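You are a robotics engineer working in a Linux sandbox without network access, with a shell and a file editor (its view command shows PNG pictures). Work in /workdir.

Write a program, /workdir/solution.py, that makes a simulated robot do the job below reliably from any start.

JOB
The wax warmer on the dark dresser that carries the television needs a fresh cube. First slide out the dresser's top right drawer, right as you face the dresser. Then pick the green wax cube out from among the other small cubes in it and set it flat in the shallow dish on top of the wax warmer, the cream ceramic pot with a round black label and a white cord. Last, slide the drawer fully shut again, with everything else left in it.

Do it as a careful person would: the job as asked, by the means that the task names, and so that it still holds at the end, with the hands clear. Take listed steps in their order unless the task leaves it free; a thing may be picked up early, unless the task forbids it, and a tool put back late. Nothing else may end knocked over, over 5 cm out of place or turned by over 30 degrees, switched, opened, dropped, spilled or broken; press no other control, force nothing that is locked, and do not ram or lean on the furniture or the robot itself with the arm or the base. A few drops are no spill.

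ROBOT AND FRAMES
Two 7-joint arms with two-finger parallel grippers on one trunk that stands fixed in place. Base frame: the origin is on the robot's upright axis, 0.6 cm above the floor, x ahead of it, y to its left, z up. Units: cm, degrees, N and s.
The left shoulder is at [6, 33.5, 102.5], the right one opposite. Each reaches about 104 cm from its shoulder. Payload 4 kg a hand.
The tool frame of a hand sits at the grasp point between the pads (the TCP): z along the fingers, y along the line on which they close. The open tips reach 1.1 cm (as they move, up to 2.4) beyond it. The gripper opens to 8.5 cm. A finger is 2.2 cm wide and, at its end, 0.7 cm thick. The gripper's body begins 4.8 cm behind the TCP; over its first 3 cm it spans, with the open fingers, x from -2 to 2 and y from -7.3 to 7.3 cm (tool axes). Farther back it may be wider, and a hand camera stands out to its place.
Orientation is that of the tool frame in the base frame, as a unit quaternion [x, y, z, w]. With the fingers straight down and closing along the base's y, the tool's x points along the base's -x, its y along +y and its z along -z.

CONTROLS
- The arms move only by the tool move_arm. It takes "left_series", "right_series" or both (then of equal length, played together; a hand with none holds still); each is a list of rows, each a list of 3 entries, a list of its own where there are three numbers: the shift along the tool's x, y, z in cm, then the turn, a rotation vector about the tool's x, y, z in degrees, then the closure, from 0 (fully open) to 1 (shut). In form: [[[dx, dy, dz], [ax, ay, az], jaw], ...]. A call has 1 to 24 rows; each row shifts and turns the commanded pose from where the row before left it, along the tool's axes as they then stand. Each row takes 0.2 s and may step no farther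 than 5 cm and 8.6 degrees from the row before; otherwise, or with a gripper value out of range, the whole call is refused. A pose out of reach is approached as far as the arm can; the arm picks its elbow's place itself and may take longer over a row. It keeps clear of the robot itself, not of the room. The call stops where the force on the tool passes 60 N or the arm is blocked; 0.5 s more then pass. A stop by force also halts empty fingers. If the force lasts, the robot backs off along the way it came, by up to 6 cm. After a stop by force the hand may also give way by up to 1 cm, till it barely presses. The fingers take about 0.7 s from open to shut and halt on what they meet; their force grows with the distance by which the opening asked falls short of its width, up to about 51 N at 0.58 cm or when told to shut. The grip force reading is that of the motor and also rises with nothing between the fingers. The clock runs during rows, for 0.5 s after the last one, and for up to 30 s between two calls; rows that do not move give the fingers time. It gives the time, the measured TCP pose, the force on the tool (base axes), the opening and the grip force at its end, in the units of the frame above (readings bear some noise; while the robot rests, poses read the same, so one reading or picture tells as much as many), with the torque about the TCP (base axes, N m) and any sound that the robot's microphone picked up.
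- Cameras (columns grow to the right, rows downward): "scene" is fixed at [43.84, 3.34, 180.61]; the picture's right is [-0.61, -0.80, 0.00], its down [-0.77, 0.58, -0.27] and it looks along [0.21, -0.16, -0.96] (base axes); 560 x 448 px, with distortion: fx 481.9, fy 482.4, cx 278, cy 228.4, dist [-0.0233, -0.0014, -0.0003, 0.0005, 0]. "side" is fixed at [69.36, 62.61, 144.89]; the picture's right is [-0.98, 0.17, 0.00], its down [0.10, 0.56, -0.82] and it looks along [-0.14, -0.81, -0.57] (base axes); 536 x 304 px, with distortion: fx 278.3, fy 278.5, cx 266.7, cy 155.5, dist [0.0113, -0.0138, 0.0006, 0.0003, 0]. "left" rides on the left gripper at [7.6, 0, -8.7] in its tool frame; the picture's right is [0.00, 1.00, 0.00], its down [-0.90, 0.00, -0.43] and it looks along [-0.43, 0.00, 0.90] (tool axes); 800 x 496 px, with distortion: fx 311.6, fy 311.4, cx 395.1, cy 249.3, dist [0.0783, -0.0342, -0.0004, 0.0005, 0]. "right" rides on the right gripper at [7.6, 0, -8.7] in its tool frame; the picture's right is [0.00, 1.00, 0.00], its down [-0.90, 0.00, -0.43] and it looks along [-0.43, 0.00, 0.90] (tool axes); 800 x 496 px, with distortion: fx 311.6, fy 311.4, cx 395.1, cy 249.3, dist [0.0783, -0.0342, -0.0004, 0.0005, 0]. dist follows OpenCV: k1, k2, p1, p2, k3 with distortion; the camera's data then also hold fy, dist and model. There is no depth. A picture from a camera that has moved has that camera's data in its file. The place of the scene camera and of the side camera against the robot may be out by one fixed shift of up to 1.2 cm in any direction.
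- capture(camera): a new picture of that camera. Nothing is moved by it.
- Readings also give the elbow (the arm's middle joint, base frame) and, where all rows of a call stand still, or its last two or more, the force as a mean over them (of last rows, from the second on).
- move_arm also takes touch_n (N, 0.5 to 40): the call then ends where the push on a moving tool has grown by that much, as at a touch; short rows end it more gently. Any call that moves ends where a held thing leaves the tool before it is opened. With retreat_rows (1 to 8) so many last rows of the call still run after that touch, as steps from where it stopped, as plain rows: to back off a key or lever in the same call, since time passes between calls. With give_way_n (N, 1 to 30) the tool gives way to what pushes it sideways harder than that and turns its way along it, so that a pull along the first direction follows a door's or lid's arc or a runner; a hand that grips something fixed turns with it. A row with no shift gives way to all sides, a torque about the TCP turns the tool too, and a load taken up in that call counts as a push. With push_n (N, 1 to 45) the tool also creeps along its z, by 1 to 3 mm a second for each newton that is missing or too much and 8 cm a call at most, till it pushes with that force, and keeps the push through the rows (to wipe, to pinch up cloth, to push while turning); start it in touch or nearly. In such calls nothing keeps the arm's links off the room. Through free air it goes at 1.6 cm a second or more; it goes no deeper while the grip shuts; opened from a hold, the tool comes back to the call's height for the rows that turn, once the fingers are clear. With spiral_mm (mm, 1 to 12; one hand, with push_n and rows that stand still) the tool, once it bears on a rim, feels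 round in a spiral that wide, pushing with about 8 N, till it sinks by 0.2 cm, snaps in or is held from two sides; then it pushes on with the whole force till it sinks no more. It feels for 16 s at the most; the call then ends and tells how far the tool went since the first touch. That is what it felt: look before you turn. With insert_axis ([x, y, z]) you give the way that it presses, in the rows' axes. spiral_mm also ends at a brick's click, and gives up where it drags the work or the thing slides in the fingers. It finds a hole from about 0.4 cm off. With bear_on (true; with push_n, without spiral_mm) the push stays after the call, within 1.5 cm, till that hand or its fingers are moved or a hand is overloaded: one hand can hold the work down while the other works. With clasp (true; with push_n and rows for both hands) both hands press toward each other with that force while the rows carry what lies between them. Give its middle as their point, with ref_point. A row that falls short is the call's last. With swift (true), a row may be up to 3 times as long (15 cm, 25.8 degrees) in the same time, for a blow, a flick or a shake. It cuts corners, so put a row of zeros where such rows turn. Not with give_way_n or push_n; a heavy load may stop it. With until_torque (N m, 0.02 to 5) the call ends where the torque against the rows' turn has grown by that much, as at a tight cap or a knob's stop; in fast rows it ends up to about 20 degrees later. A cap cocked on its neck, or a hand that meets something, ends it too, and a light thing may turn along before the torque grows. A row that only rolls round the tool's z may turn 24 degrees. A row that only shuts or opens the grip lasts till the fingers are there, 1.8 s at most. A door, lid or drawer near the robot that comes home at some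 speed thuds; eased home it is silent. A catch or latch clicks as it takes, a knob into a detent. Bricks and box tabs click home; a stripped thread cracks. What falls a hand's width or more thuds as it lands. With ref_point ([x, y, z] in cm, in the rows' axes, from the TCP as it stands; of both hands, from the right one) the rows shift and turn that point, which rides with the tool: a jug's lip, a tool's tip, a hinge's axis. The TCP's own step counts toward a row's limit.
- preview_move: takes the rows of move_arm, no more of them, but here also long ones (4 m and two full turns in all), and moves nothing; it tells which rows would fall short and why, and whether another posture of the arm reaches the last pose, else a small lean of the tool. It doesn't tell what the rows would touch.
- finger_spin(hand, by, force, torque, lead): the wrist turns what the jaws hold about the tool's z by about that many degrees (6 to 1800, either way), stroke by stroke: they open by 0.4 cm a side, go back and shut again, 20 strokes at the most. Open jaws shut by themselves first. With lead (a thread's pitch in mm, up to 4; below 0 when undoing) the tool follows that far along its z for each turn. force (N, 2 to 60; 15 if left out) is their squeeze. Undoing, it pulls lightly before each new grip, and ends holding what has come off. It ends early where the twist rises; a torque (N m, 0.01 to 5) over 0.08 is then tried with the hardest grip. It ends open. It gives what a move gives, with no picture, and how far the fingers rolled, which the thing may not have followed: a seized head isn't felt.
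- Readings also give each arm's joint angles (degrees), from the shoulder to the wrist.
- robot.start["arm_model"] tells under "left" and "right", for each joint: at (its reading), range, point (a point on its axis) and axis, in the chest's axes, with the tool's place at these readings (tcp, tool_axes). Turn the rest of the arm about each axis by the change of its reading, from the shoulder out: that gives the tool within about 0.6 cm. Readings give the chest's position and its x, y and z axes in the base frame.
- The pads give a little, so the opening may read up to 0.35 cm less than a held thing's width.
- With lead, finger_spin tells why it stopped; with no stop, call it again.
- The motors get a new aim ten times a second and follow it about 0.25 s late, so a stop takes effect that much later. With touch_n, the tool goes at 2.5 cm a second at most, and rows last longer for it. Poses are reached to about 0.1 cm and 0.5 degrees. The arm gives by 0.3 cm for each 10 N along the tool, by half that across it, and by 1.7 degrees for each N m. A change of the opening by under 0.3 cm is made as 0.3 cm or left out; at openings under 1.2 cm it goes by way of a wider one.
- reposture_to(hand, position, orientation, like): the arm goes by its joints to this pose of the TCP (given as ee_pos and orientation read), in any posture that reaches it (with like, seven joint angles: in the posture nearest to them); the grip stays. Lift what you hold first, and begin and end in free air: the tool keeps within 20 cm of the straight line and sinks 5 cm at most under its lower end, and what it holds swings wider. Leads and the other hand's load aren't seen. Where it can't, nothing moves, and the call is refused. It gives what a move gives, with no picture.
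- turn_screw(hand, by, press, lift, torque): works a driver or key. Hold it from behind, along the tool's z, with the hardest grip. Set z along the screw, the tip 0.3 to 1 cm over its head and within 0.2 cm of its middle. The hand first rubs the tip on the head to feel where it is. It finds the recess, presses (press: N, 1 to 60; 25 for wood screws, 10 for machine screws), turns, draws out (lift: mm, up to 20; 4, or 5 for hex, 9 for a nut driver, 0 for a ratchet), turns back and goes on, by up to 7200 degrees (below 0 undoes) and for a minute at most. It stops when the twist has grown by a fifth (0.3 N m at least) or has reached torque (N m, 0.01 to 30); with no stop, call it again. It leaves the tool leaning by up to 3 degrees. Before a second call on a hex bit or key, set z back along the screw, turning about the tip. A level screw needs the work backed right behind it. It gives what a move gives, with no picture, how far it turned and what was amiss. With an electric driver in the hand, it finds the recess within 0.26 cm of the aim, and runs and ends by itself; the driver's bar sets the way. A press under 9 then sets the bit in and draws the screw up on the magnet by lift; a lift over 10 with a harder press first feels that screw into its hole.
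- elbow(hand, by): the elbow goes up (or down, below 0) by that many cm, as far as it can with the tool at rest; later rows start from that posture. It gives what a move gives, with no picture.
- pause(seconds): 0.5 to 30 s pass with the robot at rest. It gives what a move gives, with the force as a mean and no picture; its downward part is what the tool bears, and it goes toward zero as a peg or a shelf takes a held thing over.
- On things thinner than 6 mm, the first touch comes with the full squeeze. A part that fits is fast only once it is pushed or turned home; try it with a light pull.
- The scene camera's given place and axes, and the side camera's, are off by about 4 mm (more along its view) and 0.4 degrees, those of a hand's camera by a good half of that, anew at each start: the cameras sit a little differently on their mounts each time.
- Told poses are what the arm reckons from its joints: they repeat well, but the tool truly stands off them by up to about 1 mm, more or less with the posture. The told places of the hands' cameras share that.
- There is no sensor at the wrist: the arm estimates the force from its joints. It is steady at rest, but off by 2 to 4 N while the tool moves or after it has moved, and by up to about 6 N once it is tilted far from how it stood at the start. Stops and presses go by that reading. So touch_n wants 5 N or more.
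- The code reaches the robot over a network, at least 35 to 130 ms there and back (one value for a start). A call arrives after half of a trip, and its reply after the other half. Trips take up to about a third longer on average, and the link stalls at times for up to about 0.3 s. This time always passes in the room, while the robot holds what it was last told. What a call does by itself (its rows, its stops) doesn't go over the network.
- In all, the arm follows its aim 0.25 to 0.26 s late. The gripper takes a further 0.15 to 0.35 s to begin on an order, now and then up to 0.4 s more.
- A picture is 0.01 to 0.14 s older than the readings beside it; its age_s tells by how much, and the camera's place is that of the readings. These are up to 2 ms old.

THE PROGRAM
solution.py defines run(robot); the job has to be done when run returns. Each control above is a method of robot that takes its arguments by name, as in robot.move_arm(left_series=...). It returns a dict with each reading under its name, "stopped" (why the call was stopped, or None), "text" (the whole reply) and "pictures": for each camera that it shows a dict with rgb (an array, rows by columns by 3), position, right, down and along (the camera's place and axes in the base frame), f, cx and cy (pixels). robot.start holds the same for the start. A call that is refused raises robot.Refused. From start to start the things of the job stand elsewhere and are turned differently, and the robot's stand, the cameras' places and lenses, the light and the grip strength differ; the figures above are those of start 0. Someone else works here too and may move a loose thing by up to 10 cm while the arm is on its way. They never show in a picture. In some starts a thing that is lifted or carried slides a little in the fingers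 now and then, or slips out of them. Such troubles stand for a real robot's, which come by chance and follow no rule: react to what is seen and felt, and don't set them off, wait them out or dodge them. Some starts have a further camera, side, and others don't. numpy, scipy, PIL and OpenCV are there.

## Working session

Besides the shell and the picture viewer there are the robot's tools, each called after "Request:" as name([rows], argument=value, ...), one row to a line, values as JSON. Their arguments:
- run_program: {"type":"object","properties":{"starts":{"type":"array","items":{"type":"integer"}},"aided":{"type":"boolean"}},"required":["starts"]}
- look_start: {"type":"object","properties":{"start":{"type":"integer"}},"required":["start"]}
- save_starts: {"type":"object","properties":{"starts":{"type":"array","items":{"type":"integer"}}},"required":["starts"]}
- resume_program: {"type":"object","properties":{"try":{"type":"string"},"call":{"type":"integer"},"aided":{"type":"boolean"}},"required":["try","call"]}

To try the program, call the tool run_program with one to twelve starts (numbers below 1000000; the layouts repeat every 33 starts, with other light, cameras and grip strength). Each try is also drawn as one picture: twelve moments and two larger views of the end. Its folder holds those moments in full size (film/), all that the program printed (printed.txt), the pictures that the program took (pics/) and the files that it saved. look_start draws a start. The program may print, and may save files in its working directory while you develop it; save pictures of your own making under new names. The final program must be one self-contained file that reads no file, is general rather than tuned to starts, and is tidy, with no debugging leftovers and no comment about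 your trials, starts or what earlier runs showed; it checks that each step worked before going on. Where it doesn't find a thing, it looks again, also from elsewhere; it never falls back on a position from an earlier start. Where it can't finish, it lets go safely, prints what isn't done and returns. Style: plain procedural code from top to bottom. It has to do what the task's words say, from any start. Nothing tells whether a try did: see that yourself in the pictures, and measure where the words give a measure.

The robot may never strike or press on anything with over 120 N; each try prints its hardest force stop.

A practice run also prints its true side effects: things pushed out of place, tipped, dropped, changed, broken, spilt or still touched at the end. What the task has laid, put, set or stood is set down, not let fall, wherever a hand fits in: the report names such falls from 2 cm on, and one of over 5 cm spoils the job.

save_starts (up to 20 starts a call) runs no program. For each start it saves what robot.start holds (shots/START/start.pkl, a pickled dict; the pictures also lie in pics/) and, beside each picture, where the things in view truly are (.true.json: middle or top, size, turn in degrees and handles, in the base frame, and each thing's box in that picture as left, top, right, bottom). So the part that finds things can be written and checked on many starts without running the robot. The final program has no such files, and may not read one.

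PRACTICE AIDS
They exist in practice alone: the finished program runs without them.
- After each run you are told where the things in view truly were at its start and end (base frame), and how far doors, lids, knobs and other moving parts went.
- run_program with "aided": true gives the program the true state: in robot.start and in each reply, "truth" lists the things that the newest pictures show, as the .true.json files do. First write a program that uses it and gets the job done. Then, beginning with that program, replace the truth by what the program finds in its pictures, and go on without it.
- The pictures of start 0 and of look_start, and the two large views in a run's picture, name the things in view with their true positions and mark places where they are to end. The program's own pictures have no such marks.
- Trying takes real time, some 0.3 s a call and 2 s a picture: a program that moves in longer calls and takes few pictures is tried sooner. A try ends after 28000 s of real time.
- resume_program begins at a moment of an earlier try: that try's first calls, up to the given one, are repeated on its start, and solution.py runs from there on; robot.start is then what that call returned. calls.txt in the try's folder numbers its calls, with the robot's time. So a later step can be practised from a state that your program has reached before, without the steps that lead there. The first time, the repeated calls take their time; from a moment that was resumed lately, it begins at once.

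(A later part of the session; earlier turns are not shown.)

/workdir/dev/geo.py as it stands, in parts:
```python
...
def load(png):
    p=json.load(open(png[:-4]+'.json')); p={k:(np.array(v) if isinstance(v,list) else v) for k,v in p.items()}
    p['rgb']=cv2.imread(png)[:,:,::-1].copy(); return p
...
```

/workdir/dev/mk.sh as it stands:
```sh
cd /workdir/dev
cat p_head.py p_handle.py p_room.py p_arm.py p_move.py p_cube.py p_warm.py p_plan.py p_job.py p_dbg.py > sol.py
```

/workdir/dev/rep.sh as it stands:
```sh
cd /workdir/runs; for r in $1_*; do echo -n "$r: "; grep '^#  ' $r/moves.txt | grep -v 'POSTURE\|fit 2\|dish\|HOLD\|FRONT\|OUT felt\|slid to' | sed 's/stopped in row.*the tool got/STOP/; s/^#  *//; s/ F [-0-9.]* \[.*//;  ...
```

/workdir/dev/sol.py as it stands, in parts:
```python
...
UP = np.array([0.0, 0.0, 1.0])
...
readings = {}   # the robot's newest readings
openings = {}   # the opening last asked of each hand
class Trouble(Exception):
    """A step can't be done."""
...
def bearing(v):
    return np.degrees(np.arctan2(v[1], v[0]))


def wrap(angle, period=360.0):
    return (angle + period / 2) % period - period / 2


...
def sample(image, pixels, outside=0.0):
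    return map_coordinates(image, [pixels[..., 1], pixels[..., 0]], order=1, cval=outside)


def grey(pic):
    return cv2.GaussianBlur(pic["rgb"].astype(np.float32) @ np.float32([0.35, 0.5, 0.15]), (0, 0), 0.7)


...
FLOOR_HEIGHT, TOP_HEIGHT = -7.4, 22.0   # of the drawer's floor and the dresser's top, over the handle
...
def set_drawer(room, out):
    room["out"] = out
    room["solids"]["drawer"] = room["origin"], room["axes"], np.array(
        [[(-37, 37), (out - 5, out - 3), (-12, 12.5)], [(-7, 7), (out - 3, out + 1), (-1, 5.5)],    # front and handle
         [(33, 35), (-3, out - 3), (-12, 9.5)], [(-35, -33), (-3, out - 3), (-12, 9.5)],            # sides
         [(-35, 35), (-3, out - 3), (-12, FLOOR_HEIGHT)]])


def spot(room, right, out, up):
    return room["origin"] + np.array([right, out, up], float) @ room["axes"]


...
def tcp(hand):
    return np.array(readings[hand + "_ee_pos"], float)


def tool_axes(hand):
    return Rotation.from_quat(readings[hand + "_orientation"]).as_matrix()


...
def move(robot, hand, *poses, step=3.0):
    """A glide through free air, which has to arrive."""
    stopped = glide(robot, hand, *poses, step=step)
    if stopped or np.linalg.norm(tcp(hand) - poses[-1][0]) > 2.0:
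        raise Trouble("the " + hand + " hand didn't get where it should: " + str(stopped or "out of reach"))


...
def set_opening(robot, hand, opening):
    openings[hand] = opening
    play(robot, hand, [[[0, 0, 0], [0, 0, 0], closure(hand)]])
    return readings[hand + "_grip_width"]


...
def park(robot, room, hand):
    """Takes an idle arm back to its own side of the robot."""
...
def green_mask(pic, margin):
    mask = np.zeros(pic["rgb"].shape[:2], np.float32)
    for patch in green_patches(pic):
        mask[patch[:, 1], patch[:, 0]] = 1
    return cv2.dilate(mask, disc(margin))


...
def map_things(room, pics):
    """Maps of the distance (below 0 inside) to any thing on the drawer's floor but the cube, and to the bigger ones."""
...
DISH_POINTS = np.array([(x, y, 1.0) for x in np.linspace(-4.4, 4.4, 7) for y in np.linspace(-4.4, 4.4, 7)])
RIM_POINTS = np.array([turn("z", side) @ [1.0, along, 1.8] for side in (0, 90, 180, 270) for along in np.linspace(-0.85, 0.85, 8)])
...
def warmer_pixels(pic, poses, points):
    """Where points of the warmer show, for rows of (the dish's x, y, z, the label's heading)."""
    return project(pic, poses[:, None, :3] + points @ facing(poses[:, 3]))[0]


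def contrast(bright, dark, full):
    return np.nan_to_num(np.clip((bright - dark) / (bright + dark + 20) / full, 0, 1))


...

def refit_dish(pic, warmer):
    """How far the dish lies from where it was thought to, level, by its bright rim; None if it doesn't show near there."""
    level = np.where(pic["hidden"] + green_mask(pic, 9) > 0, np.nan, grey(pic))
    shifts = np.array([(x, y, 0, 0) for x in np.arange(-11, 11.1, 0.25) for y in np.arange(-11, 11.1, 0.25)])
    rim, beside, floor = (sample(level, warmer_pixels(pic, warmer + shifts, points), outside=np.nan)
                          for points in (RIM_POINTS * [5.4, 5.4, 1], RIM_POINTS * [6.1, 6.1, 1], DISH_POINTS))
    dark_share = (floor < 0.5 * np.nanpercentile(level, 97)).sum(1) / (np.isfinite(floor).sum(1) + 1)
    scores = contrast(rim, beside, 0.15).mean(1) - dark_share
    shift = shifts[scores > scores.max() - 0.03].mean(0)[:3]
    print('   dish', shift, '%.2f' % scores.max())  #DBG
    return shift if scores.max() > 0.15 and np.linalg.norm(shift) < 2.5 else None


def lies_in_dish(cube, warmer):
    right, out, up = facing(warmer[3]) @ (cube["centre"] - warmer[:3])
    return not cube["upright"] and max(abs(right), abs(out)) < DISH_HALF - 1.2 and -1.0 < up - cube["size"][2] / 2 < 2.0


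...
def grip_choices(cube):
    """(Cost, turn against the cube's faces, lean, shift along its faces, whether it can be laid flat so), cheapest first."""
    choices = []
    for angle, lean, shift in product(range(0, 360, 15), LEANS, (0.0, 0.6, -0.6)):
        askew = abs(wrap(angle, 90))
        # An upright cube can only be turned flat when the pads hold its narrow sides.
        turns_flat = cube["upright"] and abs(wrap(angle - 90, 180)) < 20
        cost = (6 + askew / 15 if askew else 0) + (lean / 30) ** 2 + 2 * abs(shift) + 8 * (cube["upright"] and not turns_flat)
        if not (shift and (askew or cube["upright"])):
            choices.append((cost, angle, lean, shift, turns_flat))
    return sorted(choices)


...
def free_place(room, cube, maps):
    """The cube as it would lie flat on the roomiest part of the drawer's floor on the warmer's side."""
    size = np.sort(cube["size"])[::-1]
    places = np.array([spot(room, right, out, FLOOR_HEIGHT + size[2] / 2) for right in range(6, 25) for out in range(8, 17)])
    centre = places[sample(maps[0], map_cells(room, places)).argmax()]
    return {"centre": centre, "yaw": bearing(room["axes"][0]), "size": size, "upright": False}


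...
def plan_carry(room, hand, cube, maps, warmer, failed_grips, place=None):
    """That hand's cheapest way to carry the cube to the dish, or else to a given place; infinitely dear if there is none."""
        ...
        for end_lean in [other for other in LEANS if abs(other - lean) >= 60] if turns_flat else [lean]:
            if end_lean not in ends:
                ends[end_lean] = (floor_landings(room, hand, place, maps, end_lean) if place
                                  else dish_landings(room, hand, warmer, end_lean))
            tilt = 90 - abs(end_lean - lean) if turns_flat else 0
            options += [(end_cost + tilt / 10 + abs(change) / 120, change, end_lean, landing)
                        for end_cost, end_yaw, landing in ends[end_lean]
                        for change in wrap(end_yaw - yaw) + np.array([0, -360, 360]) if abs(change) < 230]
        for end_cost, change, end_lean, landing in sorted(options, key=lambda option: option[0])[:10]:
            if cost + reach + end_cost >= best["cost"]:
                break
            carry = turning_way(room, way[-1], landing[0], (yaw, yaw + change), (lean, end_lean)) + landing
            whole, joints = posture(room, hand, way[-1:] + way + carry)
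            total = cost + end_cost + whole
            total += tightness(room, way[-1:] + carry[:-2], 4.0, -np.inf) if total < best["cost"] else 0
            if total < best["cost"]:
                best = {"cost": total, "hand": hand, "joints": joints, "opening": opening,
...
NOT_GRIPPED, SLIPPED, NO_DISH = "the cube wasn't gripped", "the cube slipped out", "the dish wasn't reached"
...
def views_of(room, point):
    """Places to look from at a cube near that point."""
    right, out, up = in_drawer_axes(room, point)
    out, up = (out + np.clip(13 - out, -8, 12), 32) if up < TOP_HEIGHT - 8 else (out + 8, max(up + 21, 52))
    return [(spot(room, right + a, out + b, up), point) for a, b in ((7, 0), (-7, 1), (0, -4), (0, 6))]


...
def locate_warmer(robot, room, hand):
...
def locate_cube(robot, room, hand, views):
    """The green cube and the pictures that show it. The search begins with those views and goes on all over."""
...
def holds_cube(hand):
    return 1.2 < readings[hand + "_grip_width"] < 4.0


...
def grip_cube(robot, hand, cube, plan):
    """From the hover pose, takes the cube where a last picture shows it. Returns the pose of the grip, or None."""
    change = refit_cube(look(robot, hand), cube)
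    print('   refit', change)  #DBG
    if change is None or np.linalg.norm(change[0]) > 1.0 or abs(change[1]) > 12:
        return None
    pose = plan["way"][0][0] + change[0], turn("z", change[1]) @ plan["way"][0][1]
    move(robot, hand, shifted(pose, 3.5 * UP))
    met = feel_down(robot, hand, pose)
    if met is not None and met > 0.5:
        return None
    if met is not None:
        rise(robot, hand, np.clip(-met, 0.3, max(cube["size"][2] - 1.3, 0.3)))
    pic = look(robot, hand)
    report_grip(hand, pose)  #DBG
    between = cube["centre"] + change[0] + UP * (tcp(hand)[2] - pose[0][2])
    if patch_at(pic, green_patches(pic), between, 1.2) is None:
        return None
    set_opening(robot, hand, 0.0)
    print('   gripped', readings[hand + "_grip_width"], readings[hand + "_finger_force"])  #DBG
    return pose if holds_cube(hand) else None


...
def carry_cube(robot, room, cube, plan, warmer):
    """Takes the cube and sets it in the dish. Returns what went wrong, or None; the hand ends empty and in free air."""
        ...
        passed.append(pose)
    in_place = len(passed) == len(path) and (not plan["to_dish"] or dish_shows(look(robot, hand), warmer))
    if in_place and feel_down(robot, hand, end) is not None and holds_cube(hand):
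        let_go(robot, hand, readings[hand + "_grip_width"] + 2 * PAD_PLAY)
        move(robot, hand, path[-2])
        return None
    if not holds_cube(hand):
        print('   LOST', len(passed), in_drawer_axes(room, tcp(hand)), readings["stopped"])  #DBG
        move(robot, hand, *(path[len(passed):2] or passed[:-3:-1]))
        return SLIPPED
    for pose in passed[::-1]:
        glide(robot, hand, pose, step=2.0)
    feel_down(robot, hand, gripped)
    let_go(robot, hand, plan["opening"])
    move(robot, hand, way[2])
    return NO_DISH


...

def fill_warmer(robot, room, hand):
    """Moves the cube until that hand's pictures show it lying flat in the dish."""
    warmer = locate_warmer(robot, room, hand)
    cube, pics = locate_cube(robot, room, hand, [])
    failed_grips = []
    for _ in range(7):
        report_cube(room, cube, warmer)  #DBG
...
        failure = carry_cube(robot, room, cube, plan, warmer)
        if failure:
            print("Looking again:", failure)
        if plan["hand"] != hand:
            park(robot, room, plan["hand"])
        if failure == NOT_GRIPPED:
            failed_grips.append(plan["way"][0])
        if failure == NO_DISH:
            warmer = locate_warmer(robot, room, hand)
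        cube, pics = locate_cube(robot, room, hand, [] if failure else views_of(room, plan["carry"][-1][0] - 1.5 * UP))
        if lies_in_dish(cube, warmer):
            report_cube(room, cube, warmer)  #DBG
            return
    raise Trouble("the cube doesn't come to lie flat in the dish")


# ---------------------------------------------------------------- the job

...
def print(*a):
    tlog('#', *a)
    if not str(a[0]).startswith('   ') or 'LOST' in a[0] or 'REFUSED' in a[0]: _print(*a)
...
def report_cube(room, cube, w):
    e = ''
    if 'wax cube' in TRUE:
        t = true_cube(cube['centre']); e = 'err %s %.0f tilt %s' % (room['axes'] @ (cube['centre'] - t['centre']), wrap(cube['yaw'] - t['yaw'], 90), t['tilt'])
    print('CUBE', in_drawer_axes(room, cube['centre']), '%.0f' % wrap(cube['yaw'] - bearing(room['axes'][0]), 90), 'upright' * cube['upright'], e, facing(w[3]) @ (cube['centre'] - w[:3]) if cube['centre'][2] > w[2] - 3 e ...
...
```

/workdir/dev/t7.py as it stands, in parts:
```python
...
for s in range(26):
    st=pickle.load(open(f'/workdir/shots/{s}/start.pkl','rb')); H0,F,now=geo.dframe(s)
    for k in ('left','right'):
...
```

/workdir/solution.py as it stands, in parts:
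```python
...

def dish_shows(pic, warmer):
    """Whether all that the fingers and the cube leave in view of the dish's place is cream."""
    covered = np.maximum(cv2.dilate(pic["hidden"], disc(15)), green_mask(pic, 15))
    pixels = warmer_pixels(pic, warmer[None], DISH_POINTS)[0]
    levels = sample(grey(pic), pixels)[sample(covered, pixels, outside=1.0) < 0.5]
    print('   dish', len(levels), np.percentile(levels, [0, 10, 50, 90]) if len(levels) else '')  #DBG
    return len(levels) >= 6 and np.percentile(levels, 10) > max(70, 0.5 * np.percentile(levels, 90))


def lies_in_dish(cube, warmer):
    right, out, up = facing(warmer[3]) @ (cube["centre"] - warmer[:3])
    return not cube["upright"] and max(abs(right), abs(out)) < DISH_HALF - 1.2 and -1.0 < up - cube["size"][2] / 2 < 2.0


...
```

```bash
cd /workdir/dev; python3 - <<'E'
def sub(f,a,b):
    s=open(f).read(); assert s.count(a)==1,(f,a,s.count(a)); open(f,'w').write(s.replace(a,b))
s=open('p_warm.py').read()
i=s.index('def refit_dish'); j=s.index('def lies_in_dish')
s=s[:i]+'''def dish_shows(pic, warmer):
    """Whether the dish's cream floor and rim fit the place where it was seen about as well as any place around."""
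    level = np.where(pic["hidden"] + green_mask(pic, 9) > 0, np.nan, grey(pic))
    shifts = np.array([(x, y, 0, 0) for x in np.arange(-11, 11.1, 0.5) for y in np.arange(-11, 11.1, 0.5)])
    rim, beside, floor = (sample(level, warmer_pixels(pic, warmer + shifts, points), outside=np.nan)
                          for points in (RIM_POINTS * [5.2, 5.2, 1], RIM_POINTS * [6.6, 6.6, 1], DISH_POINTS))
    dark_share = (floor < 0.5 * np.nanpercentile(level, 97)).sum(1) / (np.isfinite(floor).sum(1) + 1)
    scores = contrast(rim, beside, 0.15).mean(1) - dark_share
    print('   dish %.2f %.2f' % (scores[np.linalg.norm(shifts, axis=1) < 1.1].max(), scores.max()))  #DBG
    return scores[np.linalg.norm(shifts, axis=1) < 1.1].max() > max(0.2, 0.68 * scores.max())


'''+s[j:]
open('p_warm.py','w').write(s)
sub('p_room.py','[(33, 35), (-3, out - 3), (-12, 9.5)], [(-35, -33),','[(33.3, 35), (-3, out - 3), (-12, 9.5)], [(-35, -33.3),')
sub('p_job.py','< readings[hand + "_grip_width"] < 4.0','< readings[hand + "_grip_width"] < 4.5')
sub('p_job.py','np.clip(-met, 0.3, max(cube["size"][2] - 1.3, 0.3))','np.clip(0.1 - met, 0.3, 0.7)')
sub('p_job.py','''        move(robot, hand, *(path[len(passed):2] or passed[:-3:-1]))
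''','''        for pose in path[len(passed):2] + passed[len(path) - 2:][::-1]:     # out of the drawer, or back from the landing
            move(robot, hand, pose)
''')
s=open('p_job.py').read()
i=s.index('def fill_warmer'); j=s.index('# ---------------------------------------------------------------- the job')
s=s[:i]+'''def fill_warmer(robot, room, hand):
    """Moves the cube until that hand's pictures show it lying flat in the dish, where it was set down."""
    set_down_at, failed_grips = None, []
    for tries_left in range(8, -1, -1):
        warmer = locate_warmer(robot, room, hand)
        cube, pics = locate_cube(robot, room, hand, [] if set_down_at is None else views_of(room, set_down_at))
        report_cube(room, cube, warmer)  #DBG
        if set_down_at is not None and lies_in_dish(cube, warmer):
            return
        if not tries_left:
            raise Trouble("the cube doesn't come to lie flat in the dish")
        plan = choose_plan(robot, room, hand, cube, map_things(room, pics), warmer, failed_grips)
        print('PLAN %s %s %.1f camside %.0f' % (plan['hand'], plan['to_dish'], plan['cost'], wrap(plan['yaw'] - bearing(room['axes'][1]))), plan['lean'], np.array(plan['dbg']))  #DBG
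        failure = carry_cube(robot, room, cube, plan, warmer)
        set_down_at = None if failure else plan["carry"][-1][0] - 1.5 * UP
        if failure:
            print("Looking again:", failure)
        if failure == NOT_GRIPPED:
            failed_grips.append(plan["way"][0])
        if plan["hand"] != hand:
            park(robot, room, plan["hand"])


'''+s[j:]
open('p_job.py','w').write(s)
open('p_sab.py','w').write('''
_choose, _glide, SAB = choose_plan, glide, {}
def choose_plan(robot, room, hand, cube, maps, warmer, failed):
    if SAB: return _choose(robot, room, hand, cube, maps, warmer, failed)
    key = int(round(abs(robot.start['left_ee_pos'][0]) * 100))
    mode = SAB['mode'] = MODES[key % len(MODES)]
    print('MODE', mode)
    fake = dict(cube, upright=True)
    if mode == 'upfloor': return plan_carry(room, hand, fake, maps, warmer, [], free_place(room, cube, maps))
    if mode == 'updish': return plan_carry(room, hand, fake, maps, warmer, [])
    if mode == 'top': return plan_carry(room, hand, cube, maps, warmer, [], dict(free_place(room, cube, maps), centre=spot(room, 16, -5, TOP_HEIGHT + 0.9)))
    SAB['drop'] = int(mode[4:])
    return _choose(robot, room, hand, cube, maps, warmer, failed)
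def glide(robot, hand, *poses, **kw):
    if 'drop' in SAB and openings[hand] == 0 and kw.get('step') == 2.0:
        SAB['drop'] -= 1
        if SAB['drop'] < 0:
            del SAB['drop']; set_opening(robot, hand, 4.0); set_opening(robot, hand, 0.0)
    return _glide(robot, hand, *poses, **kw)
''')
E
sh mk.sh; (cat sol.py p_sab.py; echo "MODES=['upfloor','updish','top']") > ../solution.py; cd ..; python3 -c "import solution"
```

```text
(no output)
```

Request:
run_program(starts=[9,2,3,23,25], aided=true)

```text
start 9: the program ran to its end; ended at 691 s after 326 calls; force stops 0; side effects: none; picture: runs/016_start9/film.png
truly, at the start (base frame, cm): top right dresser drawer middle [89.6, 0.1, 66.3], slid to 0.0 (shut 0.0, open 28.9); wax warmer dish top [65.9, -20.2, 101.4], turned -117.0 degrees; wax warmer middle [64.8, -22.4, 96.3], turned -117.0 degrees; wax warmer switch middle [66.7, -14.3, 93.3], turned to -12.0 degrees (shut -12.0, open 12.0); jar candle middle [77.5, -26.5, 94.8], turned -129.0 degrees
truly, at the end (base frame, cm): top right dresser drawer middle [89.6, 0.1, 66.3], slid to 0.0 (shut 0.0, open 28.9); wax cube middle [66.2, -20.7, 102.8], turned -20.0 degrees; wax warmer dish top [65.9, -20.3, 101.4], turned -118.0 degrees; wax warmer middle [64.7, -22.5, 96.3], turned -118.0 degrees
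truly, parts that move: top right dresser drawer slides from 0 (shut) to 289 (open) mm: 0 at the start, 0 to 288.6 on the way, 0 at the end; wax warmer switch turns from -12 (shut) to 12 (open) degrees: -12 at the start, -12 to -12 on the way, -12 at the end; middle right dresser drawer slides from 0 (shut) to 289 (open) mm: 0 at the start, 0 to 0 on the way, 0 at the end; television power button slides from 0 (shut) to 2 (open) mm: -0 at the start, -0 to -0 on the way, -0 at the end
CUBE [17.22  8.97 -6.48] 24  err [-0.02  0.04 -0.02] 1 tilt 0 
MODE upfloor
PLAN right False 8.7 camside -156 25 [ 270.      0.      2.51    0.      0.8     4.69 -144.47  -35.  ]
CUBE [13.75  8.41 -6.09] -28 upright err [ 0.01 -0.05 -0.13] 3 tilt 90 
PLAN right True 7.0 camside -118 35 [270.     0.     0.05   0.26   0.74   4.85 137.17 -25.  ]
Looking again: the cube wasn't gripped
CUBE [ 7.44 10.36 -6.13] -44 upright err [ 0.14 -0.02 -0.17] -4 tilt 90 
PLAN left False 16.9 camside -44 -5 [ 0.    0.    0.94  0.    0.41  2.85 44.2  -5.  ]
CUBE [13.14  8.09 -6.07] -2 upright err [ 0.08 -0.02 -0.12] -1 tilt 90 
PLAN right True 8.7 camside -2 -10 [  0.     0.     0.16   0.     0.1    0.36  21.22 -10.  ]
CUBE [ 30.57 -12.22  35.68] 19 upright err [ 0.04 -0.01  0.04] -0 tilt 90 [-0.02 -0.2   1.58]
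PLAN right True 8.9 camside 19 -15 [180.     0.     0.     0.42   0.42   0.21   0.08 -15.  ]
CUBE [ 30.62 -12.17  35.69] 19 upright err [ 0.02 -0.03  0.05] -1 tilt 90 [ 0.01 -0.14  1.59]
PLAN right True 8.9 camside 19 -15 [  0.     0.     0.     0.42   0.42   0.21   0.68 -15.  ]
CUBE [ 30.69 -12.07  35.67] 19 upright err [ 0.03 -0.01  0.03] -0 tilt 90 [-0.25  0.07  1.57]
PLAN right True 8.9 camside -161 15 [ 0.    0.    0.    0.38  0.38  0.23  0.29 15.  ]
CUBE [ 31.04 -12.11  35.7 ] 18 upright err [ 0.02 -0.02  0.06] -1 tilt 90 [0.3  0.17 1.6 ]
PLAN right True 8.8 camside -162 15 [ 0.    0.    0.    0.37  0.37  0.22  1.   15.  ]
CUBE [ 30.85 -12.14  35.69] 19 upright err [0.03 0.04 0.05] -0 tilt 90 [ 0.16 -0.02  1.59]
Not done: setting the green cube in the dish; the cube doesn't come to lie flat in the dish
The drawer is shut.

start 2: the program ran to its end; ended at 269 s after 125 calls; force stops 0; side effects: none; picture: runs/016_start2/film.png
truly, at the start (base frame, cm): top right dresser drawer middle [85.7, -8.3, 66.7], slid to 2.82 (shut 0.0, open 28.9); wax cube middle [72.3, -24.9, 61.1], turned -17.0 degrees; wax warmer dish top [60.8, -26.5, 101.8], turned -127.0 degrees; wax warmer middle [59.3, -28.4, 96.7], turned -127.0 degrees; wax warmer switch middle [62.6, -20.7, 93.7], turned to -12.0 degrees (shut -12.0, open 12.0); television power button middle [73.4, -27.4, 100.8], slid to -0.0 (shut 0.0, open 0.2); jar candle middle [71.2, -34.6, 95.1], turned -139.0 degrees
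truly, at the end (base frame, cm): top right dresser drawer middle [87.6, -10.4, 66.7], slid to -0.0 (shut 0.0, open 28.9); wax cube middle [61.1, -27.0, 102.7], turned 81.0 degrees; wax warmer dish top [60.7, -26.5, 101.8], turned -127.0 degrees; wax warmer middle [59.3, -28.4, 96.7], turned -127.0 degrees; trinket dish middle [115.1, 26.2, 90.5], turned -139.0 degrees; wax warmer switch middle [62.6, -20.8, 93.7], turned to -12.0 degrees (shut -12.0, open 12.0)
truly, parts that move: top right dresser drawer slides from 0 (shut) to 289 (open) mm: 28.2 at the start, -0 to 288.6 on the way, -0 at the end; wax warmer switch turns from -12 (shut) to 12 (open) degrees: -12 at the start, -12 to -12 on the way, -12 at the end; television power button slides from 0 (shut) to 2 (open) mm: -0 at the start, -0 to -0 on the way, -0 at the end; middle right dresser drawer slides from 0 (shut) to 289 (open) mm: 0 at the start, 0 to 0 on the way, 0 at the end
CUBE [21.01  8.   -6.53] 33  err [ 0.05 -0.04 -0.07] 1 tilt 0 
MODE updish
PLAN right True 8.6 camside -147 25 [270.     0.     1.16   0.07   0.81   5.94 156.26 -35.  ]
CUBE [ 30.83 -10.82  35.84] 9 upright err [0.03 0.16 0.2 ] 40 tilt 90 [-0.11  1.13  1.74]
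PLAN right True 6.7 camside 9 -35 [ 90.     0.     0.45   0.04   0.62   4.31 -59.71  25.  ]
CUBE [ 30.93 -12.14  35.34] 38  err [0.08 0.12 0.21] -2 tilt 0 [ 0.22 -0.13  1.24]
The green cube lies in the dish.
The drawer is shut.

start 3: the program ran to its end; ended at 282 s after 132 calls; force stops 0; side effects: none; picture: runs/016_start3/film.png
truly, at the start (base frame, cm): top right dresser drawer middle [86.2, -13.4, 66.7], slid to 0.0 (shut 0.0, open 28.9); wax warmer dish top [58.7, -28.3, 101.9], turned -130.0 degrees; wax warmer middle [57.1, -30.2, 96.7], turned -130.0 degrees; wax warmer switch middle [60.8, -22.6, 93.7], turned to -12.0 degrees (shut -12.0, open 12.0); television power button middle [71.3, -29.8, 100.8], slid to -0.0 (shut 0.0, open 0.2); jar candle middle [68.8, -36.9, 95.2], turned -142.0 degrees
truly, at the end (base frame, cm): top right dresser drawer middle [86.2, -13.4, 66.7], slid to -0.0 (shut 0.0, open 28.9); wax cube middle [58.5, -28.7, 102.8], turned 170.0 degrees; wax warmer dish top [58.7, -28.3, 101.9], turned -130.0 degrees; wax warmer middle [57.1, -30.2, 96.7], turned -130.0 degrees; trinket dish middle [115.4, 21.8, 90.7], turned -142.0 degrees; wax warmer switch middle [60.8, -22.7, 93.7], turned to -12.0 degrees (shut -12.0, open 12.0)
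truly, parts that move: top right dresser drawer slides from 0 (shut) to 289 (open) mm: 0 at the start, 0 to 288.3 on the way, -0 at the end; wax warmer switch turns from -12 (shut) to 12 (open) degrees: -12 at the start, -12 to -12 on the way, -12 at the end; television power button slides from 0 (shut) to 2 (open) mm: -0 at the start, -0 to -0 on the way, -0 at the end; middle right dresser drawer slides from 0 (shut) to 289 (open) mm: 0 at the start, 0 to 0 on the way, 0 at the end
CUBE [12.08  9.7  -6.53] 2  err [0.09 0.1  0.43] 2 tilt 0 
MODE updish
PLAN right True 13.6 camside -178 20 [ 270.      0.      5.31    0.      0.86    6.97 -170.61  -40.  ]
CUBE [ 30.37 -11.44  34.91] 12 upright err [ 0.09 -0.05 -0.13] -0 tilt 90 [-0.17  0.47  0.81]
PLAN right True 7.6 camside 12 -30 [ 90.     0.     1.35   0.1    0.47   4.81 -59.98  30.  ]
CUBE [ 30.71 -12.3   34.49] 40  err [ 0.03 -0.09 -0.16] -2 tilt 0 [ 0.52 -0.33  0.39]
The green cube lies in the dish.
The drawer is shut.

start 23: the program ran to its end; ended at 256 s after 122 calls; force stops 0; side effects: none; picture: runs/016_start23/film.png
truly, at the start (base frame, cm): top right dresser drawer middle [92.4, -13.6, 65.9], slid to 0.0 (shut 0.0, open 28.9); wax warmer dish top [65.5, -29.5, 101.0], turned -127.0 degrees; wax warmer middle [64.0, -31.5, 95.9], turned -127.0 degrees; wax warmer switch middle [67.4, -23.8, 92.9], turned to -12.0 degrees (shut -12.0, open 12.0)
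truly, at the end (base frame, cm): top right dresser drawer middle [92.4, -13.6, 65.9], slid to -0.0 (shut 0.0, open 28.9); wax cube middle [65.4, -29.8, 101.9], turned -100.0 degrees; wax warmer dish top [65.5, -29.5, 101.0], turned -128.0 degrees; wax warmer middle [64.0, -31.5, 95.9], turned -128.0 degrees
truly, parts that move: top right dresser drawer slides from 0 (shut) to 289 (open) mm: 0 at the start, 0 to 288.6 on the way, -0 at the end; wax warmer switch turns from -12 (shut) to 12 (open) degrees: -12 at the start, -12 to -12 on the way, -12 at the end; middle right dresser drawer slides from 0 (shut) to 289 (open) mm: 0 at the start, 0 to 0 on the way, 0 at the end; television power button slides from 0 (shut) to 2 (open) mm: -0 at the start, -0 to -0 on the way, -0 at the end
POSTURE OFF [ -0.67   1.68  -0.79  -1.44  18.98   0.55 -17.56]
CUBE [16.89  7.78 -6.54] 27  err [-0.08 -0.14  0.03] -1 tilt 0 
MODE updish
PLAN right True 9.6 camside 27 -20 [  90.      0.      1.91    0.      0.01    7.25 -197.9    40.  ]
CUBE [ 30.92 -10.98  35.88] 9 upright err [0.   0.24 0.45] 40 tilt 90 [-0.15  0.56  1.78]
PLAN right True 7.1 camside 9 -35 [ 90.     0.     0.43   0.     0.88   4.45 -59.28  25.  ]
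CUBE [ 31.18 -11.4   35.43] 39  err [0.08 0.18 0.4 ] -0 tilt 0 [0.23 0.64 1.33]
The green cube lies in the dish.
The drawer is shut.

start 25: the program ran to its end; ended at 249 s after 120 calls; force stops 0; side effects: none; picture: runs/016_start25/film.png
truly, at the start (base frame, cm): top right dresser drawer middle [85.7, -11.7, 65.2], slid to 4.14 (shut 0.0, open 28.9); wax cube middle [76.2, -25.9, 59.6], turned 29.0 degrees; wax warmer dish top [60.6, -29.6, 100.4], turned -130.0 degrees; wax warmer middle [59.1, -31.5, 95.2], turned -130.0 degrees; wax warmer switch middle [62.7, -24.0, 92.2], turned to -12.0 degrees (shut -12.0, open 12.0)
truly, at the end (base frame, cm): top right dresser drawer middle [88.3, -15.0, 65.2], slid to -0.0 (shut 0.0, open 28.9); wax cube middle [60.6, -29.6, 101.2], turned 50.0 degrees; wax warmer dish top [60.6, -29.6, 100.4], turned -130.0 degrees; wax warmer middle [59.1, -31.5, 95.2], turned -130.0 degrees; trinket dish middle [117.7, 20.1, 89.1], turned -142.0 degrees; wax warmer switch middle [62.7, -24.0, 92.2], turned to -12.0 degrees (shut -12.0, open 12.0)
truly, parts that move: top right dresser drawer slides from 0 (shut) to 289 (open) mm: 41.4 at the start, -0 to 288.4 on the way, -0 at the end; wax warmer switch turns from -12 (shut) to 12 (open) degrees: -12 at the start, -12 to -12 on the way, -12 at the end; television power button slides from 0 (shut) to 2 (open) mm: -0 at the start, -0 to -0 on the way, -0 at the end; middle right dresser drawer slides from 0 (shut) to 289 (open) mm: 0 at the start, 0 to 0 on the way, 0 at the end
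CUBE [16.02  6.56 -6.56] -7  err [-0.11  0.07  0.13] 2 tilt 0 
MODE upfloor
PLAN right False 17.7 camside -37 -20 [ 60.     0.     0.36   0.03   0.28   0.6  -23.3  -20.  ]
CUBE [18.05  8.2  -6.55] -31  err [-0.12  0.26  0.14] 1 tilt 0 
PLAN right True 1.0 camside -31 -10 [  0.     0.     0.4    0.     0.01   0.43  43.05 -10.  ]
CUBE [ 30.8  -11.68  34.52] 12  err [ 0.1  -0.11 -0.39] -0 tilt 0 [-0.03 -0.31  0.42]
The green cube lies in the dish.
The drawer is shut.
```

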